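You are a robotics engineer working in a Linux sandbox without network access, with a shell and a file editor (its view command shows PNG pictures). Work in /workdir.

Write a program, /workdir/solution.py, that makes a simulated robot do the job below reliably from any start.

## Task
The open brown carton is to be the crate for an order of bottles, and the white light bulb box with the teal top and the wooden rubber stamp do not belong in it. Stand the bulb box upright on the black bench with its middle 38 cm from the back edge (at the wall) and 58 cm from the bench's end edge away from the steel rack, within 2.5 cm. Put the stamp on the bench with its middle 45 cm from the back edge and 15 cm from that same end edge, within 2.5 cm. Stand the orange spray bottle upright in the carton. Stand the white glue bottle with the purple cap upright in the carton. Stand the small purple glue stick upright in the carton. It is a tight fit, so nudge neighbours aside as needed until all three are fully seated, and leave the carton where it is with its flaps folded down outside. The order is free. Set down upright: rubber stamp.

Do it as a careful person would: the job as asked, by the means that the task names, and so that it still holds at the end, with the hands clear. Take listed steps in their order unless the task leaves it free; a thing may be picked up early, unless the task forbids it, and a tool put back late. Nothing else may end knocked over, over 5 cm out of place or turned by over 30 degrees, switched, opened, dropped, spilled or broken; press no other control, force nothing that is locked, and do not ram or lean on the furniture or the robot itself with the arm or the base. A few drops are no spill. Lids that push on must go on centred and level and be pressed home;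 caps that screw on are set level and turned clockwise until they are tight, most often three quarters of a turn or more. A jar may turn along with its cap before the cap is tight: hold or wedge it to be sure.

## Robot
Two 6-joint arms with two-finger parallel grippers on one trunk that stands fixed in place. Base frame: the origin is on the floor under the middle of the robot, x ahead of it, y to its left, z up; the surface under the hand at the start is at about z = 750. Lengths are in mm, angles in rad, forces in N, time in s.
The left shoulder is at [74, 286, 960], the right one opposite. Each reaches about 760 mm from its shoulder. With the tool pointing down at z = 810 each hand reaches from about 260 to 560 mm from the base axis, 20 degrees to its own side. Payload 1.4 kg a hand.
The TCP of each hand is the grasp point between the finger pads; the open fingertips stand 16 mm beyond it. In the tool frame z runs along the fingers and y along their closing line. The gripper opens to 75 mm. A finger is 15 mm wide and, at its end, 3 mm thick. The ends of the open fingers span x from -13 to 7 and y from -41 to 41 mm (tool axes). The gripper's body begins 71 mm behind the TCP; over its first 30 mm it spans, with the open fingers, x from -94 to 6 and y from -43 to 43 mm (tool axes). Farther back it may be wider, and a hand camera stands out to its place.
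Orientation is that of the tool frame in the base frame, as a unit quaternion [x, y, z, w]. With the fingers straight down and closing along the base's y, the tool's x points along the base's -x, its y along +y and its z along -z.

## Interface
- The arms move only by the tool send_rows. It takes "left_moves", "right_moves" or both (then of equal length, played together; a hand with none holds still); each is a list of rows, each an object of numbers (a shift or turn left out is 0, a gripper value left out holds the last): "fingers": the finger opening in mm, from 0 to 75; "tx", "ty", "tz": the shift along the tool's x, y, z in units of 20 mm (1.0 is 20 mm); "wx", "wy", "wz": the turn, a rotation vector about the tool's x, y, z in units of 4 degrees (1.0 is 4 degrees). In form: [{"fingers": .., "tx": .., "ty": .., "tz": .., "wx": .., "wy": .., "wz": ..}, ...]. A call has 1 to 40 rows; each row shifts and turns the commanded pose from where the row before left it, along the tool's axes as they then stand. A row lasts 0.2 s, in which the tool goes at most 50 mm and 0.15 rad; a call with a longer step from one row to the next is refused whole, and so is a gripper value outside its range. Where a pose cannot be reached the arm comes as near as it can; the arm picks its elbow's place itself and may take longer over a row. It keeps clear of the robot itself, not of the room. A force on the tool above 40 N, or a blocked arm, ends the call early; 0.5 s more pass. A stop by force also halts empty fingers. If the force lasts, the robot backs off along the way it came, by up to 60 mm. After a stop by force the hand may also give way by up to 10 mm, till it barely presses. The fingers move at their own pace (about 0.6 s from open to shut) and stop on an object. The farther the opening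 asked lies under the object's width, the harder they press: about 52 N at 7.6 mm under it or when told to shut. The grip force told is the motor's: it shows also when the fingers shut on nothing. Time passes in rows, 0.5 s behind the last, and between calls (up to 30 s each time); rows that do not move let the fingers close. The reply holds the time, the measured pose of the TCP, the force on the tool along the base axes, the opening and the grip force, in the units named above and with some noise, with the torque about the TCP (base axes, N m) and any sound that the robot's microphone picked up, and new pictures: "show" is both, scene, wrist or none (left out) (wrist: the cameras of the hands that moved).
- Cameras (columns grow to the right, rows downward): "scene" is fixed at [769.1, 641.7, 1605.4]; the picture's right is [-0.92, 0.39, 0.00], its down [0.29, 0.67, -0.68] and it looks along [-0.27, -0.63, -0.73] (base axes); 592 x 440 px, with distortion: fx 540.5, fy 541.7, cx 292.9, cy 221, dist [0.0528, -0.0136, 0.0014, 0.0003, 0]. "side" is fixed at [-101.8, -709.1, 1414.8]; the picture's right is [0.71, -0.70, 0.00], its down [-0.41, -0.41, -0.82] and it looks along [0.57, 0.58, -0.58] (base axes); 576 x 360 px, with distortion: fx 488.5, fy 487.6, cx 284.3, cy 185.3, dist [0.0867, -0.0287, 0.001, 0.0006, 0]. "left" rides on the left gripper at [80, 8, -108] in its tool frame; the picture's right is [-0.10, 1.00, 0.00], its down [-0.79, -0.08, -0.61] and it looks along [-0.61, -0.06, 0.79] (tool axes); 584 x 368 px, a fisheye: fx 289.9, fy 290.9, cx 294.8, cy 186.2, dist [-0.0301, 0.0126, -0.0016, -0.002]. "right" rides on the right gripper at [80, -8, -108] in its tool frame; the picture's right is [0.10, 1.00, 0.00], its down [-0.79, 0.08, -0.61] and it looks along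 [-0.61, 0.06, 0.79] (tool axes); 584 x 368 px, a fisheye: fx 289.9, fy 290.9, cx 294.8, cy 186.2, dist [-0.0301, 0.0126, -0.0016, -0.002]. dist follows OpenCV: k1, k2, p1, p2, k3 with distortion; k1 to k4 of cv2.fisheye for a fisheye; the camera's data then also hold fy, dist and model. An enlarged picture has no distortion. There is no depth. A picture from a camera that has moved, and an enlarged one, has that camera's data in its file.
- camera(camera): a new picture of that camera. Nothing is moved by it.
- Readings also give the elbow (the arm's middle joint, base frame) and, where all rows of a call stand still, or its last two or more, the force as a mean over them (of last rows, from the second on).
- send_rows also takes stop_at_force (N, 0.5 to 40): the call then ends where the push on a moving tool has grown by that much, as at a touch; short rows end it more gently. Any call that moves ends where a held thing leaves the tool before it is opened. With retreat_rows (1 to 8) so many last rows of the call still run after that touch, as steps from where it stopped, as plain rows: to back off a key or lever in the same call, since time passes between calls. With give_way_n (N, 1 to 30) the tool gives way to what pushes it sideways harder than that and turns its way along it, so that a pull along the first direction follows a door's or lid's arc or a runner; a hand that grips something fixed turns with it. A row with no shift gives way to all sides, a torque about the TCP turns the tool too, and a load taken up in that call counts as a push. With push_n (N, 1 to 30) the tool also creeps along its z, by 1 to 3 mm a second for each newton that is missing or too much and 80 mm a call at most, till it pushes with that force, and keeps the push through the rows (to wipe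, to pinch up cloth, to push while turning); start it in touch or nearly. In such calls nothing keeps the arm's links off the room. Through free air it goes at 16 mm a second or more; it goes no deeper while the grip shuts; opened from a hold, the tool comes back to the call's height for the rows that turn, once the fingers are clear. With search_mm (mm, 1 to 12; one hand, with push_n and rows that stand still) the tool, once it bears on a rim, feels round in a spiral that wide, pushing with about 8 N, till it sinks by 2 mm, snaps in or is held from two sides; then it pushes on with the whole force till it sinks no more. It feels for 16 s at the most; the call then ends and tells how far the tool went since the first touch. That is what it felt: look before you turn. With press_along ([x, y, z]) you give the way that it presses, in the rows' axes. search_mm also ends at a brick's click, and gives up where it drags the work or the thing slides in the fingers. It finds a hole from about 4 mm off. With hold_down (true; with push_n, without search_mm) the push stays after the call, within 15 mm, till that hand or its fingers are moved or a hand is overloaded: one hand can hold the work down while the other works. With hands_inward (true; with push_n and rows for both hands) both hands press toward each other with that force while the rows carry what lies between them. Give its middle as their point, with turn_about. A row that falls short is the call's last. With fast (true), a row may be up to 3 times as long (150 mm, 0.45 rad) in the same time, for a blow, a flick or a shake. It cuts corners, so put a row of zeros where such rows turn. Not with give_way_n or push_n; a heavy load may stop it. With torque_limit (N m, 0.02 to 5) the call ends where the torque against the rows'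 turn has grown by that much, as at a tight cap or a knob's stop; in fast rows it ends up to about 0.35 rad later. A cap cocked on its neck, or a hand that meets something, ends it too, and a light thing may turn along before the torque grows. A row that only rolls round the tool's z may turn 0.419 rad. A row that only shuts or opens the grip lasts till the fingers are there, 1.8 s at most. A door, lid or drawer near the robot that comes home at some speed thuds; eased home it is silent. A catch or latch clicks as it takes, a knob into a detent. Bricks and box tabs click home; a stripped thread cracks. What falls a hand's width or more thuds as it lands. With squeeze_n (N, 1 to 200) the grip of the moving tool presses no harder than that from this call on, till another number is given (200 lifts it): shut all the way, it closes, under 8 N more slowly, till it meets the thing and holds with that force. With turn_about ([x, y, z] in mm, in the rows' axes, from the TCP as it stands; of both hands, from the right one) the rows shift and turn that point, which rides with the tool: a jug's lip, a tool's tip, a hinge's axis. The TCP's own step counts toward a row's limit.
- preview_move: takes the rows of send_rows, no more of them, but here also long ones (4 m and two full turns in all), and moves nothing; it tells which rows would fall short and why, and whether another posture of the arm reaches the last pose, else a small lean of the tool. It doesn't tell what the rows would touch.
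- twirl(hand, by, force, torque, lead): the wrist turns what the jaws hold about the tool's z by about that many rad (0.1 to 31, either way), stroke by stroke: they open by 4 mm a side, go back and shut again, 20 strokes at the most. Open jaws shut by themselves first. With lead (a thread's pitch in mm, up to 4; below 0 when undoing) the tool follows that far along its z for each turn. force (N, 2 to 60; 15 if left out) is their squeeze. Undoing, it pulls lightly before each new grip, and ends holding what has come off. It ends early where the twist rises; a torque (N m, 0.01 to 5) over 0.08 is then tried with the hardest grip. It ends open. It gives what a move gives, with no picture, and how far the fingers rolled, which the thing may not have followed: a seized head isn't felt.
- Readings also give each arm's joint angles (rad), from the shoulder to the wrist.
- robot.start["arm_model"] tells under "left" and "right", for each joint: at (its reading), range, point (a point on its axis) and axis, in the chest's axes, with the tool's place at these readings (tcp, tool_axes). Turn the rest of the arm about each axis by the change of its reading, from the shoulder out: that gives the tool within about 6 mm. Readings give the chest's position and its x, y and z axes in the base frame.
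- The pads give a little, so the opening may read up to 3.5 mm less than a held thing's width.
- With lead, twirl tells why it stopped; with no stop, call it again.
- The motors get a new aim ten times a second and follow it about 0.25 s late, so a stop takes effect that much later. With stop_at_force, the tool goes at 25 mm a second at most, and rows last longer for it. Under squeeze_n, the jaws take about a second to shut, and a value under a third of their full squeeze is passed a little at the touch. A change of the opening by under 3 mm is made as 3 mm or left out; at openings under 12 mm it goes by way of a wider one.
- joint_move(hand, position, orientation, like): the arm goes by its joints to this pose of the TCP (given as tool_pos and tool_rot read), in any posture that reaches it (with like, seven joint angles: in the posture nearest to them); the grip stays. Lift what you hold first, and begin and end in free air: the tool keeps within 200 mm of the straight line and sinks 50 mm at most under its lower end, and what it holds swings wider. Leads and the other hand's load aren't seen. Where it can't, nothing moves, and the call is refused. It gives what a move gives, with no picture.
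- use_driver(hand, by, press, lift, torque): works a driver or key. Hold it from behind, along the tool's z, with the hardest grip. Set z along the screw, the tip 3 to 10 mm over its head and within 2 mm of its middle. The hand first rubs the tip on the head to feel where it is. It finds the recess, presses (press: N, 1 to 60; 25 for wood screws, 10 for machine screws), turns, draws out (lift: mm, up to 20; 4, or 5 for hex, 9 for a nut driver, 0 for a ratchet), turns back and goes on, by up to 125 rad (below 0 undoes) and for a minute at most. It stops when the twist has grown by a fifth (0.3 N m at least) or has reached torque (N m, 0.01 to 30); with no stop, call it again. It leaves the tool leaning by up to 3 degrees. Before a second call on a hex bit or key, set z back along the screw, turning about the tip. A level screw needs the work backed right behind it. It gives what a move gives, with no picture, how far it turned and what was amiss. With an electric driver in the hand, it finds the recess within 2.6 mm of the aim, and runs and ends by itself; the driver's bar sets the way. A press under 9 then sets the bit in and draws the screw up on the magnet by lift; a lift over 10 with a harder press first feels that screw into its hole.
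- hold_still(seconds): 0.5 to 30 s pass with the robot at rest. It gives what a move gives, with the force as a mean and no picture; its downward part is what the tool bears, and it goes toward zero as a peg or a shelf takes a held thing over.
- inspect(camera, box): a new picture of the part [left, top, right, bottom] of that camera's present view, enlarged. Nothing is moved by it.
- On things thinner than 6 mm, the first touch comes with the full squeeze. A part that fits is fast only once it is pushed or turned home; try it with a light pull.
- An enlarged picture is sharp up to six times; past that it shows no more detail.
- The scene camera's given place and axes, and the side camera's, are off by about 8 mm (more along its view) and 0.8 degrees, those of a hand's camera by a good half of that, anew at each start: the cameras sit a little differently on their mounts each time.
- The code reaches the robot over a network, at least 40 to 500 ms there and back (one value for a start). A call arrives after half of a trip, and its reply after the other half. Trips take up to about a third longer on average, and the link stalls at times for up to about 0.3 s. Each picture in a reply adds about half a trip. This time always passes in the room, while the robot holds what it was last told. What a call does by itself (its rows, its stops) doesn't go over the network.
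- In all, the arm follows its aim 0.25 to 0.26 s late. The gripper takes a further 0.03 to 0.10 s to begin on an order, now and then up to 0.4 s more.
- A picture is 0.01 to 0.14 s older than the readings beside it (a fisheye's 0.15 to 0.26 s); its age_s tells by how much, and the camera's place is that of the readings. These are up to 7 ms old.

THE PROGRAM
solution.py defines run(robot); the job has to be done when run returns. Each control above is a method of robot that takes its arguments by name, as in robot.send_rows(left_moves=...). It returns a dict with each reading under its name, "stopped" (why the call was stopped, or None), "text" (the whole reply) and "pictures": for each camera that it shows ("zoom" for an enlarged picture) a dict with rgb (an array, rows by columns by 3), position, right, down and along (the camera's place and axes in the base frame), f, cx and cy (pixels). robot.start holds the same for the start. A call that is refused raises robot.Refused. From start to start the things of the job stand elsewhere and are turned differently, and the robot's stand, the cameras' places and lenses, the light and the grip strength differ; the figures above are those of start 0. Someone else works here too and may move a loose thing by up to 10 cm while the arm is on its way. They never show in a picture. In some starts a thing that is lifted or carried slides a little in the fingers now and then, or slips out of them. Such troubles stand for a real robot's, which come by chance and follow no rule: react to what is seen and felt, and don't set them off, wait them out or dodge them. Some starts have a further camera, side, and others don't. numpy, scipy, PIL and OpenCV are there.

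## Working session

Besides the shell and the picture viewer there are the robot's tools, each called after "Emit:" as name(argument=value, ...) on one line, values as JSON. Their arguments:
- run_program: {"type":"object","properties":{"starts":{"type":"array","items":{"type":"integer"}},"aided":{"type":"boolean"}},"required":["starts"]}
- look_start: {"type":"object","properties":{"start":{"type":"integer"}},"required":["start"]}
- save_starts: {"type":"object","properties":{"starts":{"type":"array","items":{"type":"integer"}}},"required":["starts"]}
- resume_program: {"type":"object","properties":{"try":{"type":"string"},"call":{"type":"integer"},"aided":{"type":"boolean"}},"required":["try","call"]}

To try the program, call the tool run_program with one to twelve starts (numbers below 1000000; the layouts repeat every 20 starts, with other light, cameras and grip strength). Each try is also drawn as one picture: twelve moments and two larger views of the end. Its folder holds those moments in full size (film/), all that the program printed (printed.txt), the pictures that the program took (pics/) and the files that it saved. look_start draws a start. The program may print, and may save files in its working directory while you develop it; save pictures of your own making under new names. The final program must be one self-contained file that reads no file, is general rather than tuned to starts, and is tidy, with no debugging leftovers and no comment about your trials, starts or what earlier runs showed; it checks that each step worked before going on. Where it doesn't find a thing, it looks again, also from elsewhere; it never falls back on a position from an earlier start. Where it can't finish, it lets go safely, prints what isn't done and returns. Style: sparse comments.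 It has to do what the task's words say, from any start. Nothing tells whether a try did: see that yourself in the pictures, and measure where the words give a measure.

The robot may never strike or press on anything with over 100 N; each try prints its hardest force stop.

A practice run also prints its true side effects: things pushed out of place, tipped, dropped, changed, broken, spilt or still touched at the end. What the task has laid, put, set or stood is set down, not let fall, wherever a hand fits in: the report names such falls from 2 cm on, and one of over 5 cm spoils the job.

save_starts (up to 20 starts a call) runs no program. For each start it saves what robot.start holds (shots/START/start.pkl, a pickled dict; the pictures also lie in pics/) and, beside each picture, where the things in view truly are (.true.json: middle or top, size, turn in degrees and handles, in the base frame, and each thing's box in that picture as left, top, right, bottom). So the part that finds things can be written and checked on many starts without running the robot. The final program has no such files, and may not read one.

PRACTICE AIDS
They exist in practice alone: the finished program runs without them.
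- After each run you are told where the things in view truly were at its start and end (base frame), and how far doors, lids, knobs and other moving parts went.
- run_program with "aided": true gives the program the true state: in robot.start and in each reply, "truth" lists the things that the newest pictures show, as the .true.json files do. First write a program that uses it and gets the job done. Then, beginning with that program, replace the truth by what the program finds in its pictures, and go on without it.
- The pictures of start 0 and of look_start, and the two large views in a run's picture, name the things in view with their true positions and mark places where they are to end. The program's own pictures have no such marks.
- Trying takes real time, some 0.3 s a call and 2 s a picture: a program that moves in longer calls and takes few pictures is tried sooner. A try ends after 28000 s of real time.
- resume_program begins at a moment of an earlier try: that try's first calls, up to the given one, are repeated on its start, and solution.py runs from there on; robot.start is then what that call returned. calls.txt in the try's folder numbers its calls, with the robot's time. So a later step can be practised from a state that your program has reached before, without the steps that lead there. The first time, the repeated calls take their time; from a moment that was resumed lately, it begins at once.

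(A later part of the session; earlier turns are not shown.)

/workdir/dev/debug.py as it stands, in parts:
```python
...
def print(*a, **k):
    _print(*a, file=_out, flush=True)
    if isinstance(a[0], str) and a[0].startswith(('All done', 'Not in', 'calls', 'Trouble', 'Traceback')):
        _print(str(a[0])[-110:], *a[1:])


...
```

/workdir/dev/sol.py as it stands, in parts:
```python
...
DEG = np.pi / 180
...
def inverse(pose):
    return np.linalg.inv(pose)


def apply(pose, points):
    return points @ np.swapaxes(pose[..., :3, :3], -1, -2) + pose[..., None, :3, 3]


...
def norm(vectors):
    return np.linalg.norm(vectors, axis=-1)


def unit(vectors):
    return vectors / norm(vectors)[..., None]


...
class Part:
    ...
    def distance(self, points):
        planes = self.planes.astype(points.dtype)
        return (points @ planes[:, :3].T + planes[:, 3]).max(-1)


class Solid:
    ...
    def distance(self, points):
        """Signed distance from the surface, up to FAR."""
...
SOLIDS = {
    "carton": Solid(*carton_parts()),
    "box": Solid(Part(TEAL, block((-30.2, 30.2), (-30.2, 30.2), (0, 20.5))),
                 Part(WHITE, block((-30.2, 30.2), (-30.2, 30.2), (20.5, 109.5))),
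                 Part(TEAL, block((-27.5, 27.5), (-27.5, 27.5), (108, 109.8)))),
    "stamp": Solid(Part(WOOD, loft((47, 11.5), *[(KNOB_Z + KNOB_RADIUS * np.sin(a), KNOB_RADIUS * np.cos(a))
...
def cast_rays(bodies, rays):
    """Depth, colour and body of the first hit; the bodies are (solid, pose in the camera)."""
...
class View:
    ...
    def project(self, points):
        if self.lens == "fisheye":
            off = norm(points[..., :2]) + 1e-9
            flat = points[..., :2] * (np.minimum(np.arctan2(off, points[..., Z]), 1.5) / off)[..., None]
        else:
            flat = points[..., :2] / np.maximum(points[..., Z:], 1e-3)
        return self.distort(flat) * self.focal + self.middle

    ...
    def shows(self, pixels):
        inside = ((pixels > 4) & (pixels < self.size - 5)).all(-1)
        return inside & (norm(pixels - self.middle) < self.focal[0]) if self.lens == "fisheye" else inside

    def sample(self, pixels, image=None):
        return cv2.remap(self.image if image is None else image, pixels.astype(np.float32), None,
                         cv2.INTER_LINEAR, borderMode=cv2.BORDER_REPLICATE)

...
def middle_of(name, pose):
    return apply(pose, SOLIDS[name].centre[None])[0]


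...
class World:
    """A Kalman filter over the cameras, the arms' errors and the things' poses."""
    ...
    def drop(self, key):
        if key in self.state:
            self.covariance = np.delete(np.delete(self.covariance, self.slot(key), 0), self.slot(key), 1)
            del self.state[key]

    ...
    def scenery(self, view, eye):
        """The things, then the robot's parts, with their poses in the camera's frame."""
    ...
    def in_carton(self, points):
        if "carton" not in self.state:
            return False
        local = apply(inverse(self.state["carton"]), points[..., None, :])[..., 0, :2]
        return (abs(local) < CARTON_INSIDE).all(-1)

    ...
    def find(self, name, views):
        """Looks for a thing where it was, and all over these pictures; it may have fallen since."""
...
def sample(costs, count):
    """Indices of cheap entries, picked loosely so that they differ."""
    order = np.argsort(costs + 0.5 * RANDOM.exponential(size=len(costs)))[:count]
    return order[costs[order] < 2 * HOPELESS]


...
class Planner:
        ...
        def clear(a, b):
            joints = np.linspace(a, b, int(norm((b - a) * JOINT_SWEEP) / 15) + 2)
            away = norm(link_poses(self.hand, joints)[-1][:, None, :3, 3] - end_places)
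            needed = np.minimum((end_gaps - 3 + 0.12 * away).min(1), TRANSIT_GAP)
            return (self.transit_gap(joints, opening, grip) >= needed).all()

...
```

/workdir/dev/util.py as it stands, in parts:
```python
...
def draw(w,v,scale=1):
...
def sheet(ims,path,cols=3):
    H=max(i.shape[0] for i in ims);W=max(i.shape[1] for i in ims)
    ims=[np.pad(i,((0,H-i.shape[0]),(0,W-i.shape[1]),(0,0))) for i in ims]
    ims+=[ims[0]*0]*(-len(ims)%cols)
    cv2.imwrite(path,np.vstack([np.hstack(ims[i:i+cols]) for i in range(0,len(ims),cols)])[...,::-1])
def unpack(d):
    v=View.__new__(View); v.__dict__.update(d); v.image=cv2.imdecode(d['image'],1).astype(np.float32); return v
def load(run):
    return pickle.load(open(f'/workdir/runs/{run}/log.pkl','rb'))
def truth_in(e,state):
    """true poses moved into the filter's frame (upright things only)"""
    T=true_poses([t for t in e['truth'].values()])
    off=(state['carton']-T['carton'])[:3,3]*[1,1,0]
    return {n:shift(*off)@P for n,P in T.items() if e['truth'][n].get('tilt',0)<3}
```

View /tmp/t.png

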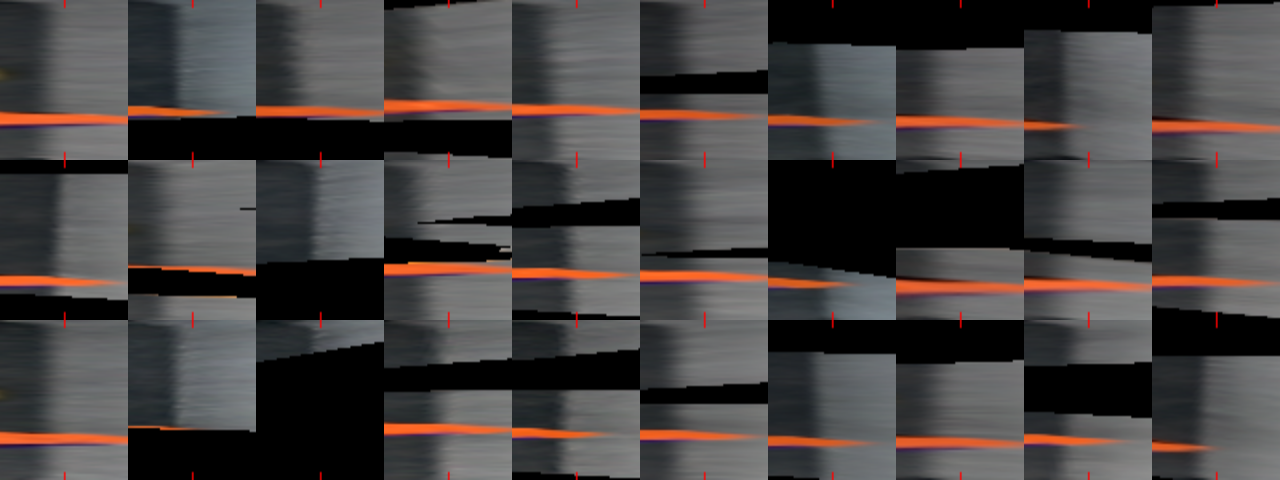

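```bash
cd /workdir && cat > dev/t_refind.py <<'E'
# re-find each thing from scratch in logged views; print the best right and best wrong score
from util import *
sol.DEBUG=False
rec=[]
_c=World.confirm
def confirm(self,name,pose,spread,views,*a,**k):
    s,t=_c(self,name,pose,spread,views,*a,**k); rec.append((s,t.state[name])); return s,t
World.confirm=confirm
for run in sys.argv[1:]:
    L=load(run); E=[e for e in L if e['n'] and not e['at']]
    for e in [E[0],E[len(E)//2],E[-1]]:
        V=[unpack(v) for v in e['views']]; T=truth_in(e,e['after']); out=[]
        for views in (V[:1],V):
          for n in ('spray','glue','stick','box','stamp'):
            w=World(e['state'],e['cov']); w.drop(n); rec.clear(); w.find(n,views)
            ok=lambda P: norm(middle_of(n,P)-middle_of(n,T[n]))<12
            good=max([s for s,P in rec if ok(P)],default=0); bad=max([s for s,P in rec if not ok(P)],default=0)
            out.append(f"{n[:3]}{'*' if w.in_carton(T[n][:3,3]) else ' '}{good*100:2.0f}/{bad*100:<2.0f}{'!' if bad>good else ' '}")
          out.append('|')
        print(run[-7:],f"#{e['n']:<3}",' '.join(out),flush=True)
E
export OMP_NUM_THREADS=1 OPENBLAS_NUM_THREADS=1
(python dev/t_refind.py 010_start{27,33,42,43} > /tmp/p1.txt 2>&1 &); python dev/t_refind.py 010_start{45,46,48,58} > /tmp/p2.txt 2>&1; sleep 15; cat /tmp/p1.txt /tmp/p2.txt
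```

```text
start27 #1   spr 34/0   glu 43/0   sti 65/0   box*52/0   sta* 0/42! | spr 35/0   glu 41/0   sti 63/0   box*40/0   sta* 0/42! |
start27 #38  spr 34/0   glu 43/0   sti 68/0   box 48/0   sta 85/0   | spr 33/0   glu 40/0   sti 59/0   box 42/0   sta 72/-0  |
start27 #73  spr*54/0   glu* 0/0   sti* 0/0   box 50/0   sta 84/0   | spr*45/0   glu*64/0   sti*53/0   box 45/0   sta 56/-0  |
start33 #1   spr 33/21  glu 46/0   sti 57/0   box*32/0   sta*51/27  | spr 33/17  glu 40/0   sti 67/0   box*36/0   sta*43/21  |
start33 #20  spr 33/21  glu 47/0   sti 58/0   box 42/0   sta 82/0   | spr 34/18  glu 41/0   sti 60/0   box 45/0   sta 67/0   |
start33 #53  spr*35/0   glu* 0/0   sti* 0/0   box 40/0   sta 81/0   | spr*40/0   glu*66/0   sti*50/0   box 42/0   sta 69/0   |
start42 #1   spr 50/25  glu 33/0   sti 64/19  box*35/0   sta*38/48! | spr 35/0   glu 35/0   sti 64/0   box*36/0   sta*40/32  |
start42 #29  spr 50/26  glu 34/0   sti 65/0   box 46/0   sta 87/0   | spr 37/0   glu 32/0   sti 68/0   box 43/0   sta 64/0   |
start42 #71  spr*48/0   glu* 0/0   sti* 0/0   box 43/0   sta 87/0   | spr*44/0   glu*79/0   sti*77/0   box 41/0   sta 75/0   |
start43 #1   spr 48/27  glu 44/0   sti 54/0   box*47/0   sta*34/0   | spr 40/25  glu 27/0   sti 40/0   box*33/0   sta*34/0   |
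start43 #51  spr 50/27  glu 44/0   sti 67/0   box 50/0   sta 84/0   | spr 41/25  glu 32/0   sti 62/0   box 47/0   sta 79/0   |
start43 #92  spr*63/35  glu*56/0   sti* 0/0   box 48/0   sta 85/0   | spr*43/0   glu*66/0   sti*54/0   box 46/0   sta 76/0   |
start45 #1   spr 61/28  glu 29/0   sti 47/0   box*55/0   sta* 0/0   | spr 52/26  glu 51/0   sti 55/0   box*45/0   sta* 0/0   |
start45 #31  spr 61/26  glu 32/0   sti*65/0   box 34/0   sta 61/0   | spr 58/36  glu 49/0   sti*61/0   box 36/0   sta 66/0   |
start45 #55  spr*33/25  glu*74/0   sti* 0/0   box 35/0   sta 61/0   | spr*47/0   glu*77/0   sti*70/0   box 46/0   sta 70/29  |
start46 #1   spr 33/0   glu  0/0   sti 59/0   box*42/0   sta*37/46! | spr 33/0   glu 32/0   sti 61/0   box*37/0   sta*40/41! |
start46 #38  spr 33/0   glu  0/0   sti 61/0   box 43/0   sta 81/0   | spr 41/24  glu 19/0   sti 48/0   box 38/0   sta 73/0   |
start46 #93  spr*63/0   glu*59/0   sti* 0/0   box 42/0   sta 81/0   | spr*45/0   glu*71/0   sti*50/0   box 42/0   sta 71/0   |
start48 #1   spr 34/0   glu 50/0   sti 69/0   box*28/0   sta*29/26  | spr 27/0   glu 23/0   sti 67/0   box*33/0   sta*37/26  |
start48 #29  spr 34/0   glu 51/0   sti 71/0   box 52/0   sta 81/0   | spr 27/0   glu 27/0   sti 68/0   box 33/0   sta 63/0   |
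start48 #62  spr*61/0   glu*31/0   sti* 0/0   box 52/0   sta 81/0   | spr*43/0   glu*62/0   sti*64/0   box 31/0   sta 72/0   |
start58 #1   spr 50/0   glu 33/0   sti 65/0   box*27/0   sta*32/37! | spr 55/32  glu 37/0   sti 64/0   box*33/0   sta*25/0   |
start58 #11  spr 52/22  glu 32/0   sti 65/0   box 54/0   sta*25/0   | spr 55/32  glu 35/0   sti 65/0   box 47/0   sta* 0/21! |
start58 #49  spr 52/22  glu*51/0   sti*18/0   box 52/0   sta*31/22  | spr 51/31  glu*67/0   sti*20/0   box 45/0   sta*28/0   |
```

```bash
cd /workdir && grep -h -B1 -A1 "held or" runs/010_start*/log.txt | sed 's/np.float64//g; s/carton@.*| //' | grep -v '^--' | paste - - - | awk '{$1=$1};1' | cut -c1-140
```

```text
held 0.79 held or [(0.79)] #16 call 113 t=268 stamp [0.7 1.2 0.2] y-0 l0.3/0
held 0.79 held or [(0.79)] #17 call 118 t=275 stamp [-0.4 0.4 -0.6] y0 l0.6/0
held 0.77 held or [(0.78)] #18 call 123 t=280 stamp [-0.8 1.3 -0.3] y-0 l0.5/0
held 0.78 held or [(0.79)] #24 call 155 t=340 box [ 0.5 -0.3 1. ] y-0 l1.1/0
held 0.69 held or [(0.69), (0.69), (0.71), (0.68)] #47 call 267 t=544 stick [-0.5 -1.7 -2.2] y0 l0.4/1
held 0.5 held or [(0.84)] #15 call 107 t=247 stamp [ 0.7 0.3 -0.6] y0 l11.4/11
held 0.72 held or [(0.71), (0.64), (0.72), (0.72)] #28 call 175 t=349 stick [ 0.3 -0.1 0.4] y0 l0.4/0
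held 0.67 held or [(0.46), (0.66), (0.48), (0.48)] #29 call 180 t=354 stick [-0.5 0.4 -0.1] y0 l0.5/1
held 0.79 held or [(0.79)] #39 call 230 t=435 glue [-0.3 -0.7 -0.5] y1 l0.4/1
held 0.78 held or [(0.77)] #40 call 235 t=440 glue [-0.6 -0.2 -0.7] y0 l0.3/0
held 0.77 held or [(0.77)] #16 call 118 t=232 stamp [-1.9 0.3 -2.9] y1 l1.7/3
held 0.76 held or [(0.76)] #17 call 122 t=236 stamp [-1.8 1.2 -2.9] y1 l0.7/1
held 0.76 held or [(0.75), (0.77), (0.75), (0.75)] #18 call 127 t=239 stamp [-2.2 -0.1 -3.7] y0 l0.4/1
held 0.81 held or [(0.81)] #27 call 172 t=294 box [ 1.1 1. -0.3] y0 l0.2/1
held 0.79 held or [(0.67), (0.79), (0.68), (0.68)] guess spray [456. 277. 750.] -148 0 share 0.71 score 0.25
held 0.75 held or [(0.76)] guess spray [456. 277. 750.] -149 0 share 0.71 score 0.26
held 0.78 held or [(0.77)] guess spray [456. 277. 750.] -149 0 share 0.74 score 0.28
held 0.79 held or [(0.79)] #46 call 276 t=441 stick [-0.1 -0.7 -0.8] y0 l0.4/0
held 0.54 held or [(0.52), (0.53), (0.57), (0.57)] #47 call 281 t=445 stick [-0.4 -0.4 -0.7] y0 l0.6/1
held 0.78 held or [(0.79)] #6 call 59 t=175 box [ 0.8 -1.4 1.5] y-1 l0.9/0
held 0.79 held or [(0.8)] #16 call 110 t=277 stamp [ 0.1 -0.4 -3.2] y-0 l0.1/1
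held 0.78 held or [(0.79)] #17 call 114 t=282 stamp [ 0.7 -0.9 -2.8] y-0 l0.3/1
held 0.8 held or [(0.82)] #18 call 119 t=288 stamp [ 0.4 -0.3 -2. ] y0 l0.9/1
held 0.42 held or [(0.68), (0.4), (0.64), (0.64)] #29 call 171 t=378 stick [-1.3 -5.6 -1.5] y0 l11.1/1
held 0.67 held or [(0.66), (0.62), (0.67), (0.67)] #30 call 175 t=383 stick [-1. -4.6 -1.7] y0 l12.1/1
held 0.7 held or [(0.71), (0.77), (0.77), (0.79)] #36 call 203 t=423 stick [-0.8 -4. -1.2] y0 l12.3/1
held 0.73 held or [(0.82)] #43 call 236 t=469 stick [-0.3 -4.6 -0.5] y0 l11.7/1
held 0.81 held or [(0.79)] #44 call 240 t=473 stick [-0.2 -3.7 1.1] y0 l11.9/1
held 0.69 held or [(0.86)] #60 call 315 t=599 stick [-0.7 4.5 3.4] y0 l7.2/1
held 0.81 held or [(0.77)] #61 call 319 t=603 stick [-1.2 4.9 2.5] y0 l7.5/1
held 0.57 held or [(0.57), (0.51), (0.57), (0.57)] #68 call 351 t=646 stick [ 0.1 -0. 0.3] y0 l0.6/1
held 0.8 held or [(0.82)] #78 call 402 t=744 glue [-0.2 0.5 0.1] y1 l0.4/0
held 0.71 held or [(0.62), (0.62), (0.63), (0.63)] #79 call 407 t=751 glue [-0.3 0.6 -0.6] y0 l0.2/0
held 0.47 held or [(0.53), (0.9), (0.9), (0.53)] #15 call 102 t=213 stamp [ 0.3 -0.9 -1.4] y2 l0.2/0
held 0.63 held or [(0.8)] #16 call 107 t=222 stamp [ 0.5 -0.7 -2.2] y6 l8.6/6
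held 0.81 held or [(0.8)] #28 call 167 t=298 stick [-0.2 1.1 1.4] y0 l0.7/0
held 0.79 held or [(0.76)] #16 call 112 t=234 stamp [ 0.5 0.5 -2.1] y1 l0.4/1
held 0.74 held or [(0.75)] #17 call 116 t=238 stamp [-0.1 -0.2 -2.3] y-0 l0.6/1
held 0.82 held or [(0.81)] #18 call 121 t=241 stamp [ 0.7 -1.3 -0.9] y-0 l0.5/0
held 0.69 held or [(0.69), (0.69), (0.69), (0.69)] guess spray [421. 288. 749.] -84 0 share 0.62 score 0.14
held 0.56 held or [(0.73), (0.55), (0.73), (0.73)] #47 call 272 t=451 stick [-1.6 -3.1 1.8] y0 l14.0/1
held 0.76 held or [(0.66), (0.49), (0.65), (0.65)] #48 call 276 t=453 stick [-2. -3.4 1.6] y0 l13.7/1
held 0.59 held or [(0.94)] #49 call 280 t=461 stick [ 0.1 -0.5 -0.7] y0 l0.8/1
held 0.63 held or [(0.62), (0.52), (0.64), (0.64)] #54 call 301 t=478 stick [-1.3 -1.7 -3.3] y0 l1.6/1
held 0.76 held or [(0.76)] #65 call 354 t=554 glue [ 0.4 -0.1 -1.1] y1 l0.1/0
held 0.66 held or [(0.62), (0.67), (0.63), (0.63)] #76 call 410 t=652 spray [ 4.2 1.2 -0. ] y-0 l10.7/11
held 0.74 held or [(0.75), (0.75), (0.75), (0.75)] #77 call 414 t=660 spray [2.4 1.2 0.2] y-1 l4.6/5
held 0.74 held or [(0.75), (0.74), (0.56), (0.56)] guess glue [448. 18. 753.] 119 0 share 0.77 score 0.56
held 0.74 held or [(0.74), (0.54), (0.54), (0.56)] #79 call 425 t=674 spray [ 1.3 -0. -0.3] y-1 l0.3/0
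held 0.76 held or [(0.76)] #80 call 430 t=680 spray [ 1.1 -0.3 -1.2] y-1 l0.5/1
held 0.78 held or [(0.78)] #86 call 461 t=728 spray [ 2.4 0.1 -0.3] y-1 l1.0/1
held 0.81 held or [(0.81)] #7 call 65 t=170 box [-2. 0.7 0.9] y-1 l0.5/1
held 0.81 held or [(0.81)] #8 call 69 t=174 box [-0.9 0.2 0.5] y-1 l0.2/1
held 0.81 held or [(0.81)] #9 call 74 t=178 box [-1.1 0.4 -0.1] y-0 l0.2/1
held 0.76 held or [(0.75), (0.75), (0.75), (0.75)] #16 call 108 t=234 stamp [ 0. 1.3 -0.2] y-0 l1.2/2
held 0.77 held or [(0.72), (0.74), (0.71), (0.71)] #17 call 112 t=238 stamp [-0.7 -1.1 -1. ] y0 l0.6/1
held 0.76 held or [(0.75)] #18 call 117 t=243 stamp [-1.2 0.7 -0.9] y-0 l0.4/1
held 0.75 held or [(0.76)] #24 call 148 t=290 box [0.1 0.5 1.3] y-0 l0.4/0
held 0.66 held or [(0.72), (0.72), (0.71), (0.71)] #25 call 153 t=300 box [ 0.1 -4.5 -3.4] y-0 l0.7/1
held 0.67 held or [(0.71), (0.71), (0.71), (0.71)] #26 call 157 t=304 box [ 0.3 -4.6 -2.5] y-0 l0.3/0
held 0.67 held or [(0.7), (0.7), (0.7), (0.7)] #27 call 162 t=309 box [-0.1 -2.4 -3. ] y-1 l0.0/0
held 0.76 held or [(0.77)] #37 call 214 t=384 stick [-0.6 0.6 -1.8] y0 l0.3/1
held 0.6 held or [(0.31), (0.78), (0.57), (0.57)] #38 call 219 t=388 stick [ -1.3 -10.2 1.3] y0 l5.8/1
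held 0.78 held or [(0.78)] #44 call 249 t=436 glue [-0.2 -0.2 -0.6] y0 l0.3/0
held 0.77 held or [(0.78)] #49 call 272 t=468 glue [-0.5 0. -1.2] y1 l0.1/0
held 0.72 held or [(0.73), (0.71), (0.75), (0.75)] #19 call 123 t=259 stick [-0.1 0.2 -1. ] y0 l0.1/1
held 0.65 held or [(0.57), (0.67), (0.61), (0.61)] #20 call 128 t=264 stick [ 0.5 -0.3 -1.6] y0 l1.1/2
held 0.7 held or [(0.74), (0.72), (0.73), (0.73)] #21 call 132 t=267 stick [ 1.9 -1.5 -2.1] y0 l2.1/2
held 0.63 held or [(0.59), (0.65), (0.55), (0.55)] #22 call 136 t=269 stick [ 1.1 -1.2 -0.8] y0 l2.2/2
held 0.7 held or [(0.71), (0.73), (0.72), (0.72)] #27 call 156 t=289 stick [ 0.5 -0.1 0.1] y0 l0.5/0
held 0.58 held or [(0.57), (0.57), (0.63), (0.63)] #28 call 161 t=294 stick [ 1.1 -0.5 -0.3] y0 l1.8/2
held 0.61 held or [(0.64), (0.61), (0.66), (0.66)] #29 call 165 t=297 stick [ 1.9 -1.4 -0.3] y0 l1.8/3
held 0.57 held or [(0.6), (0.62), (0.62), (0.62)] #30 call 169 t=300 stick [ 1. -1. -0.3] y0 l2.6/3
held 0.77 held or [(0.78)] #35 call 191 t=328 stick [ 0.6 0.1 -0.3] y0 l0.4/1
held 0.61 held or [(0.62), (0.6), (0.61), (0.63)] #36 call 196 t=331 stick [0.4 0.1 0.9] y0 l0.6/1
held 0.8 held or [(0.8)] #46 call 244 t=400 glue [ 0.4 -0.8 -1. ] y1 l0.4/0
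held 0.78 held or [(0.8)] #47 call 249 t=405 glue [ 0.8 -1.3 -1. ] y0 l0.3/0
```

```bash
cd /workdir && grep -n "guess spray\|   look.*'spray': 0.[0-4]" runs/010_start46/log.txt | sed -n '9,14p' | cut -c1-160; grep -n "guess spray \[421" runs/010_start46/log.txt | head -2; cat > /tmp/a.py <<'E'
import sys; sys.path.insert(0,'dev')
from util import *
sol.DEBUG=False
L=load('010_start46'); ims=[]
for e in L:
    if e['n'] in (38,):
        w=World(e['after'],e['cov'])
        for v in e['views']:
            v=unpack(v); ims.append(draw(w,v))
sheet(ims,'/tmp/t.png',2)
E
python /tmp/a.py
```

```text
122:   look ['scene', 'side', 'right'] {'carton': 0.93, 'box': 0.8, 'stick': 0.92, 'glue': 0.9, 'spray': 0.33}
123:   guess spray [421. 289. 750.] -84 0 share 0.62 score 0.18
124:   guess spray [421. 289. 750.] -84 0 share 0.62 score 0.18
125:   guess spray [273. 556. 776.] 90 90 share 0.07 score 0.0
126:   guess spray [273. 598. 776.] 68 90 share 0.08 score 0.0
127:   guess spray [273. 536. 776.] -90 90 share 0.13 score 0.0
123:   guess spray [421. 289. 750.] -84 0 share 0.62 score 0.18
124:   guess spray [421. 289. 750.] -84 0 share 0.62 score 0.18
```

View /tmp/t.png

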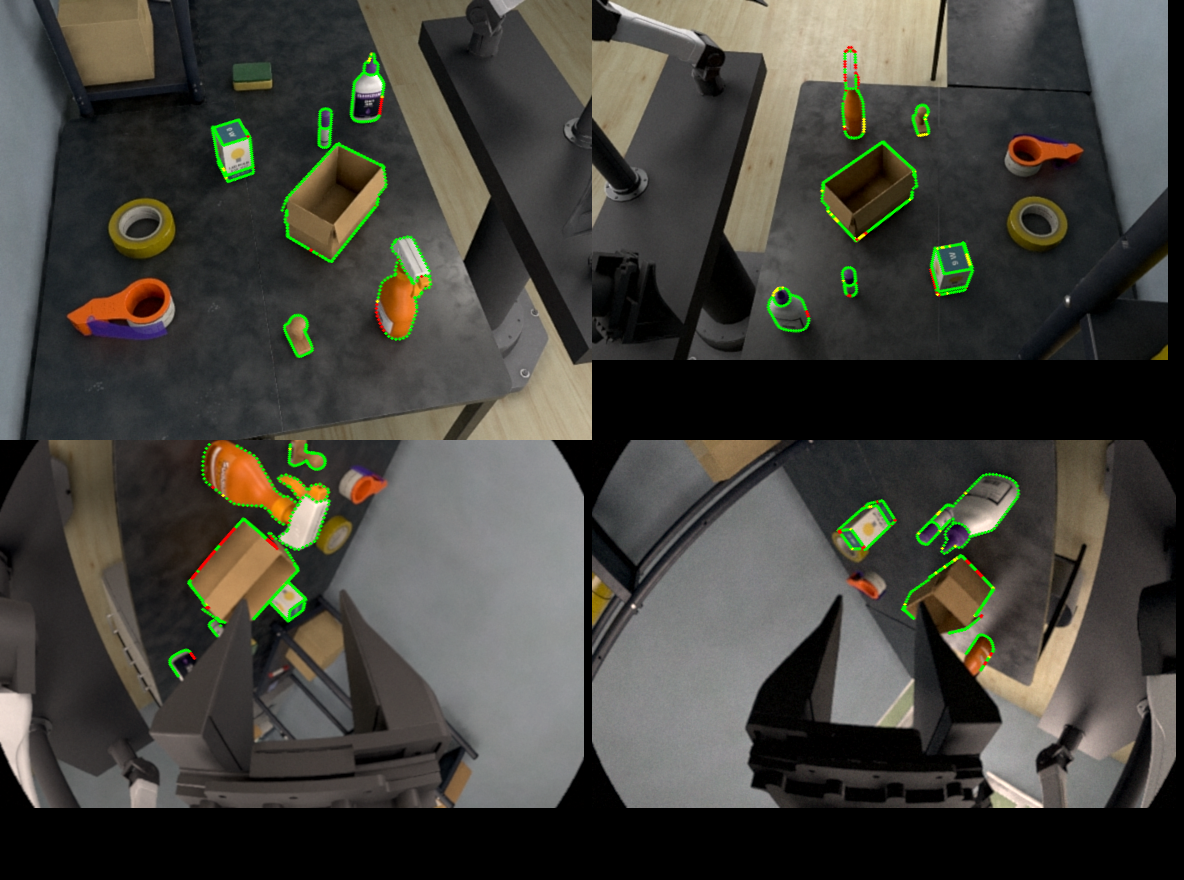

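```bash
cd /workdir && cat > /tmp/a.py <<'E'
import sys; sys.path.insert(0,'dev')
from util import *
sol.DEBUG=False
ims=[]
for run in ('010_start46','010_start42'):
  L=load(run)
  for name,top in (('glue',110),('spray',110),('stick',96),('box',110)):
    part=SOLIDS[name]; acc=0; cnt=1e-9
    th,z=np.meshgrid(np.arange(0,360,2)*DEG,np.arange(top,0,-1.))
    d=np.stack([np.cos(th),np.sin(th),0*th],-1).reshape(-1,3); o=np.stack([0*z,0*z,z],-1).reshape(-1,3)
    r=np.full(len(d),1.)
    for _ in range(30): r-=np.min([p.distance(o+d*r[:,None]) for p in part.parts],0)*0.9
    P=o+d*r[:,None]
    for e in L[::2]:
        if not e['n'] or e['n']>60: continue
        w=World(e['after'],e['cov'])
        for v in e['views']:
            if v['pose'] is None: continue
            v=unpack(v); Q=apply(inverse(v.pose)@w.state[name],P); px=v.project(Q)
            if not v.shows(px).any(): continue
            dep=cast_rays(w.scenery(v,v.pose),unit(Q))[0]
            facing=-(unit(Q)*(d@(inverse(v.pose)@w.state[name])[:3,:3].T)).sum(1)
            wt=v.shows(px)*(dep>norm(Q)-3)*np.clip(facing,0,1)**3*(v.focal[0]/norm(Q))**3
            acc=acc+wt[:,None]*v.sample(px.reshape(*th.shape,2)).reshape(-1,3); cnt=cnt+wt
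    im=(acc/np.reshape(cnt,(-1,1))).reshape(*th.shape,3); im[::10,:3]=[255,0,0]; im[:3,::15]=[255,0,0]
    ims.append(cv2.resize(np.clip(im,0,255).astype(np.uint8),None,fx=2,fy=2,interpolation=cv2.INTER_NEAREST))
sheet(ims,'/tmp/t.png',4)
E
python /tmp/a.py 2>&1 | tail -3
```

```text
(no output)
```

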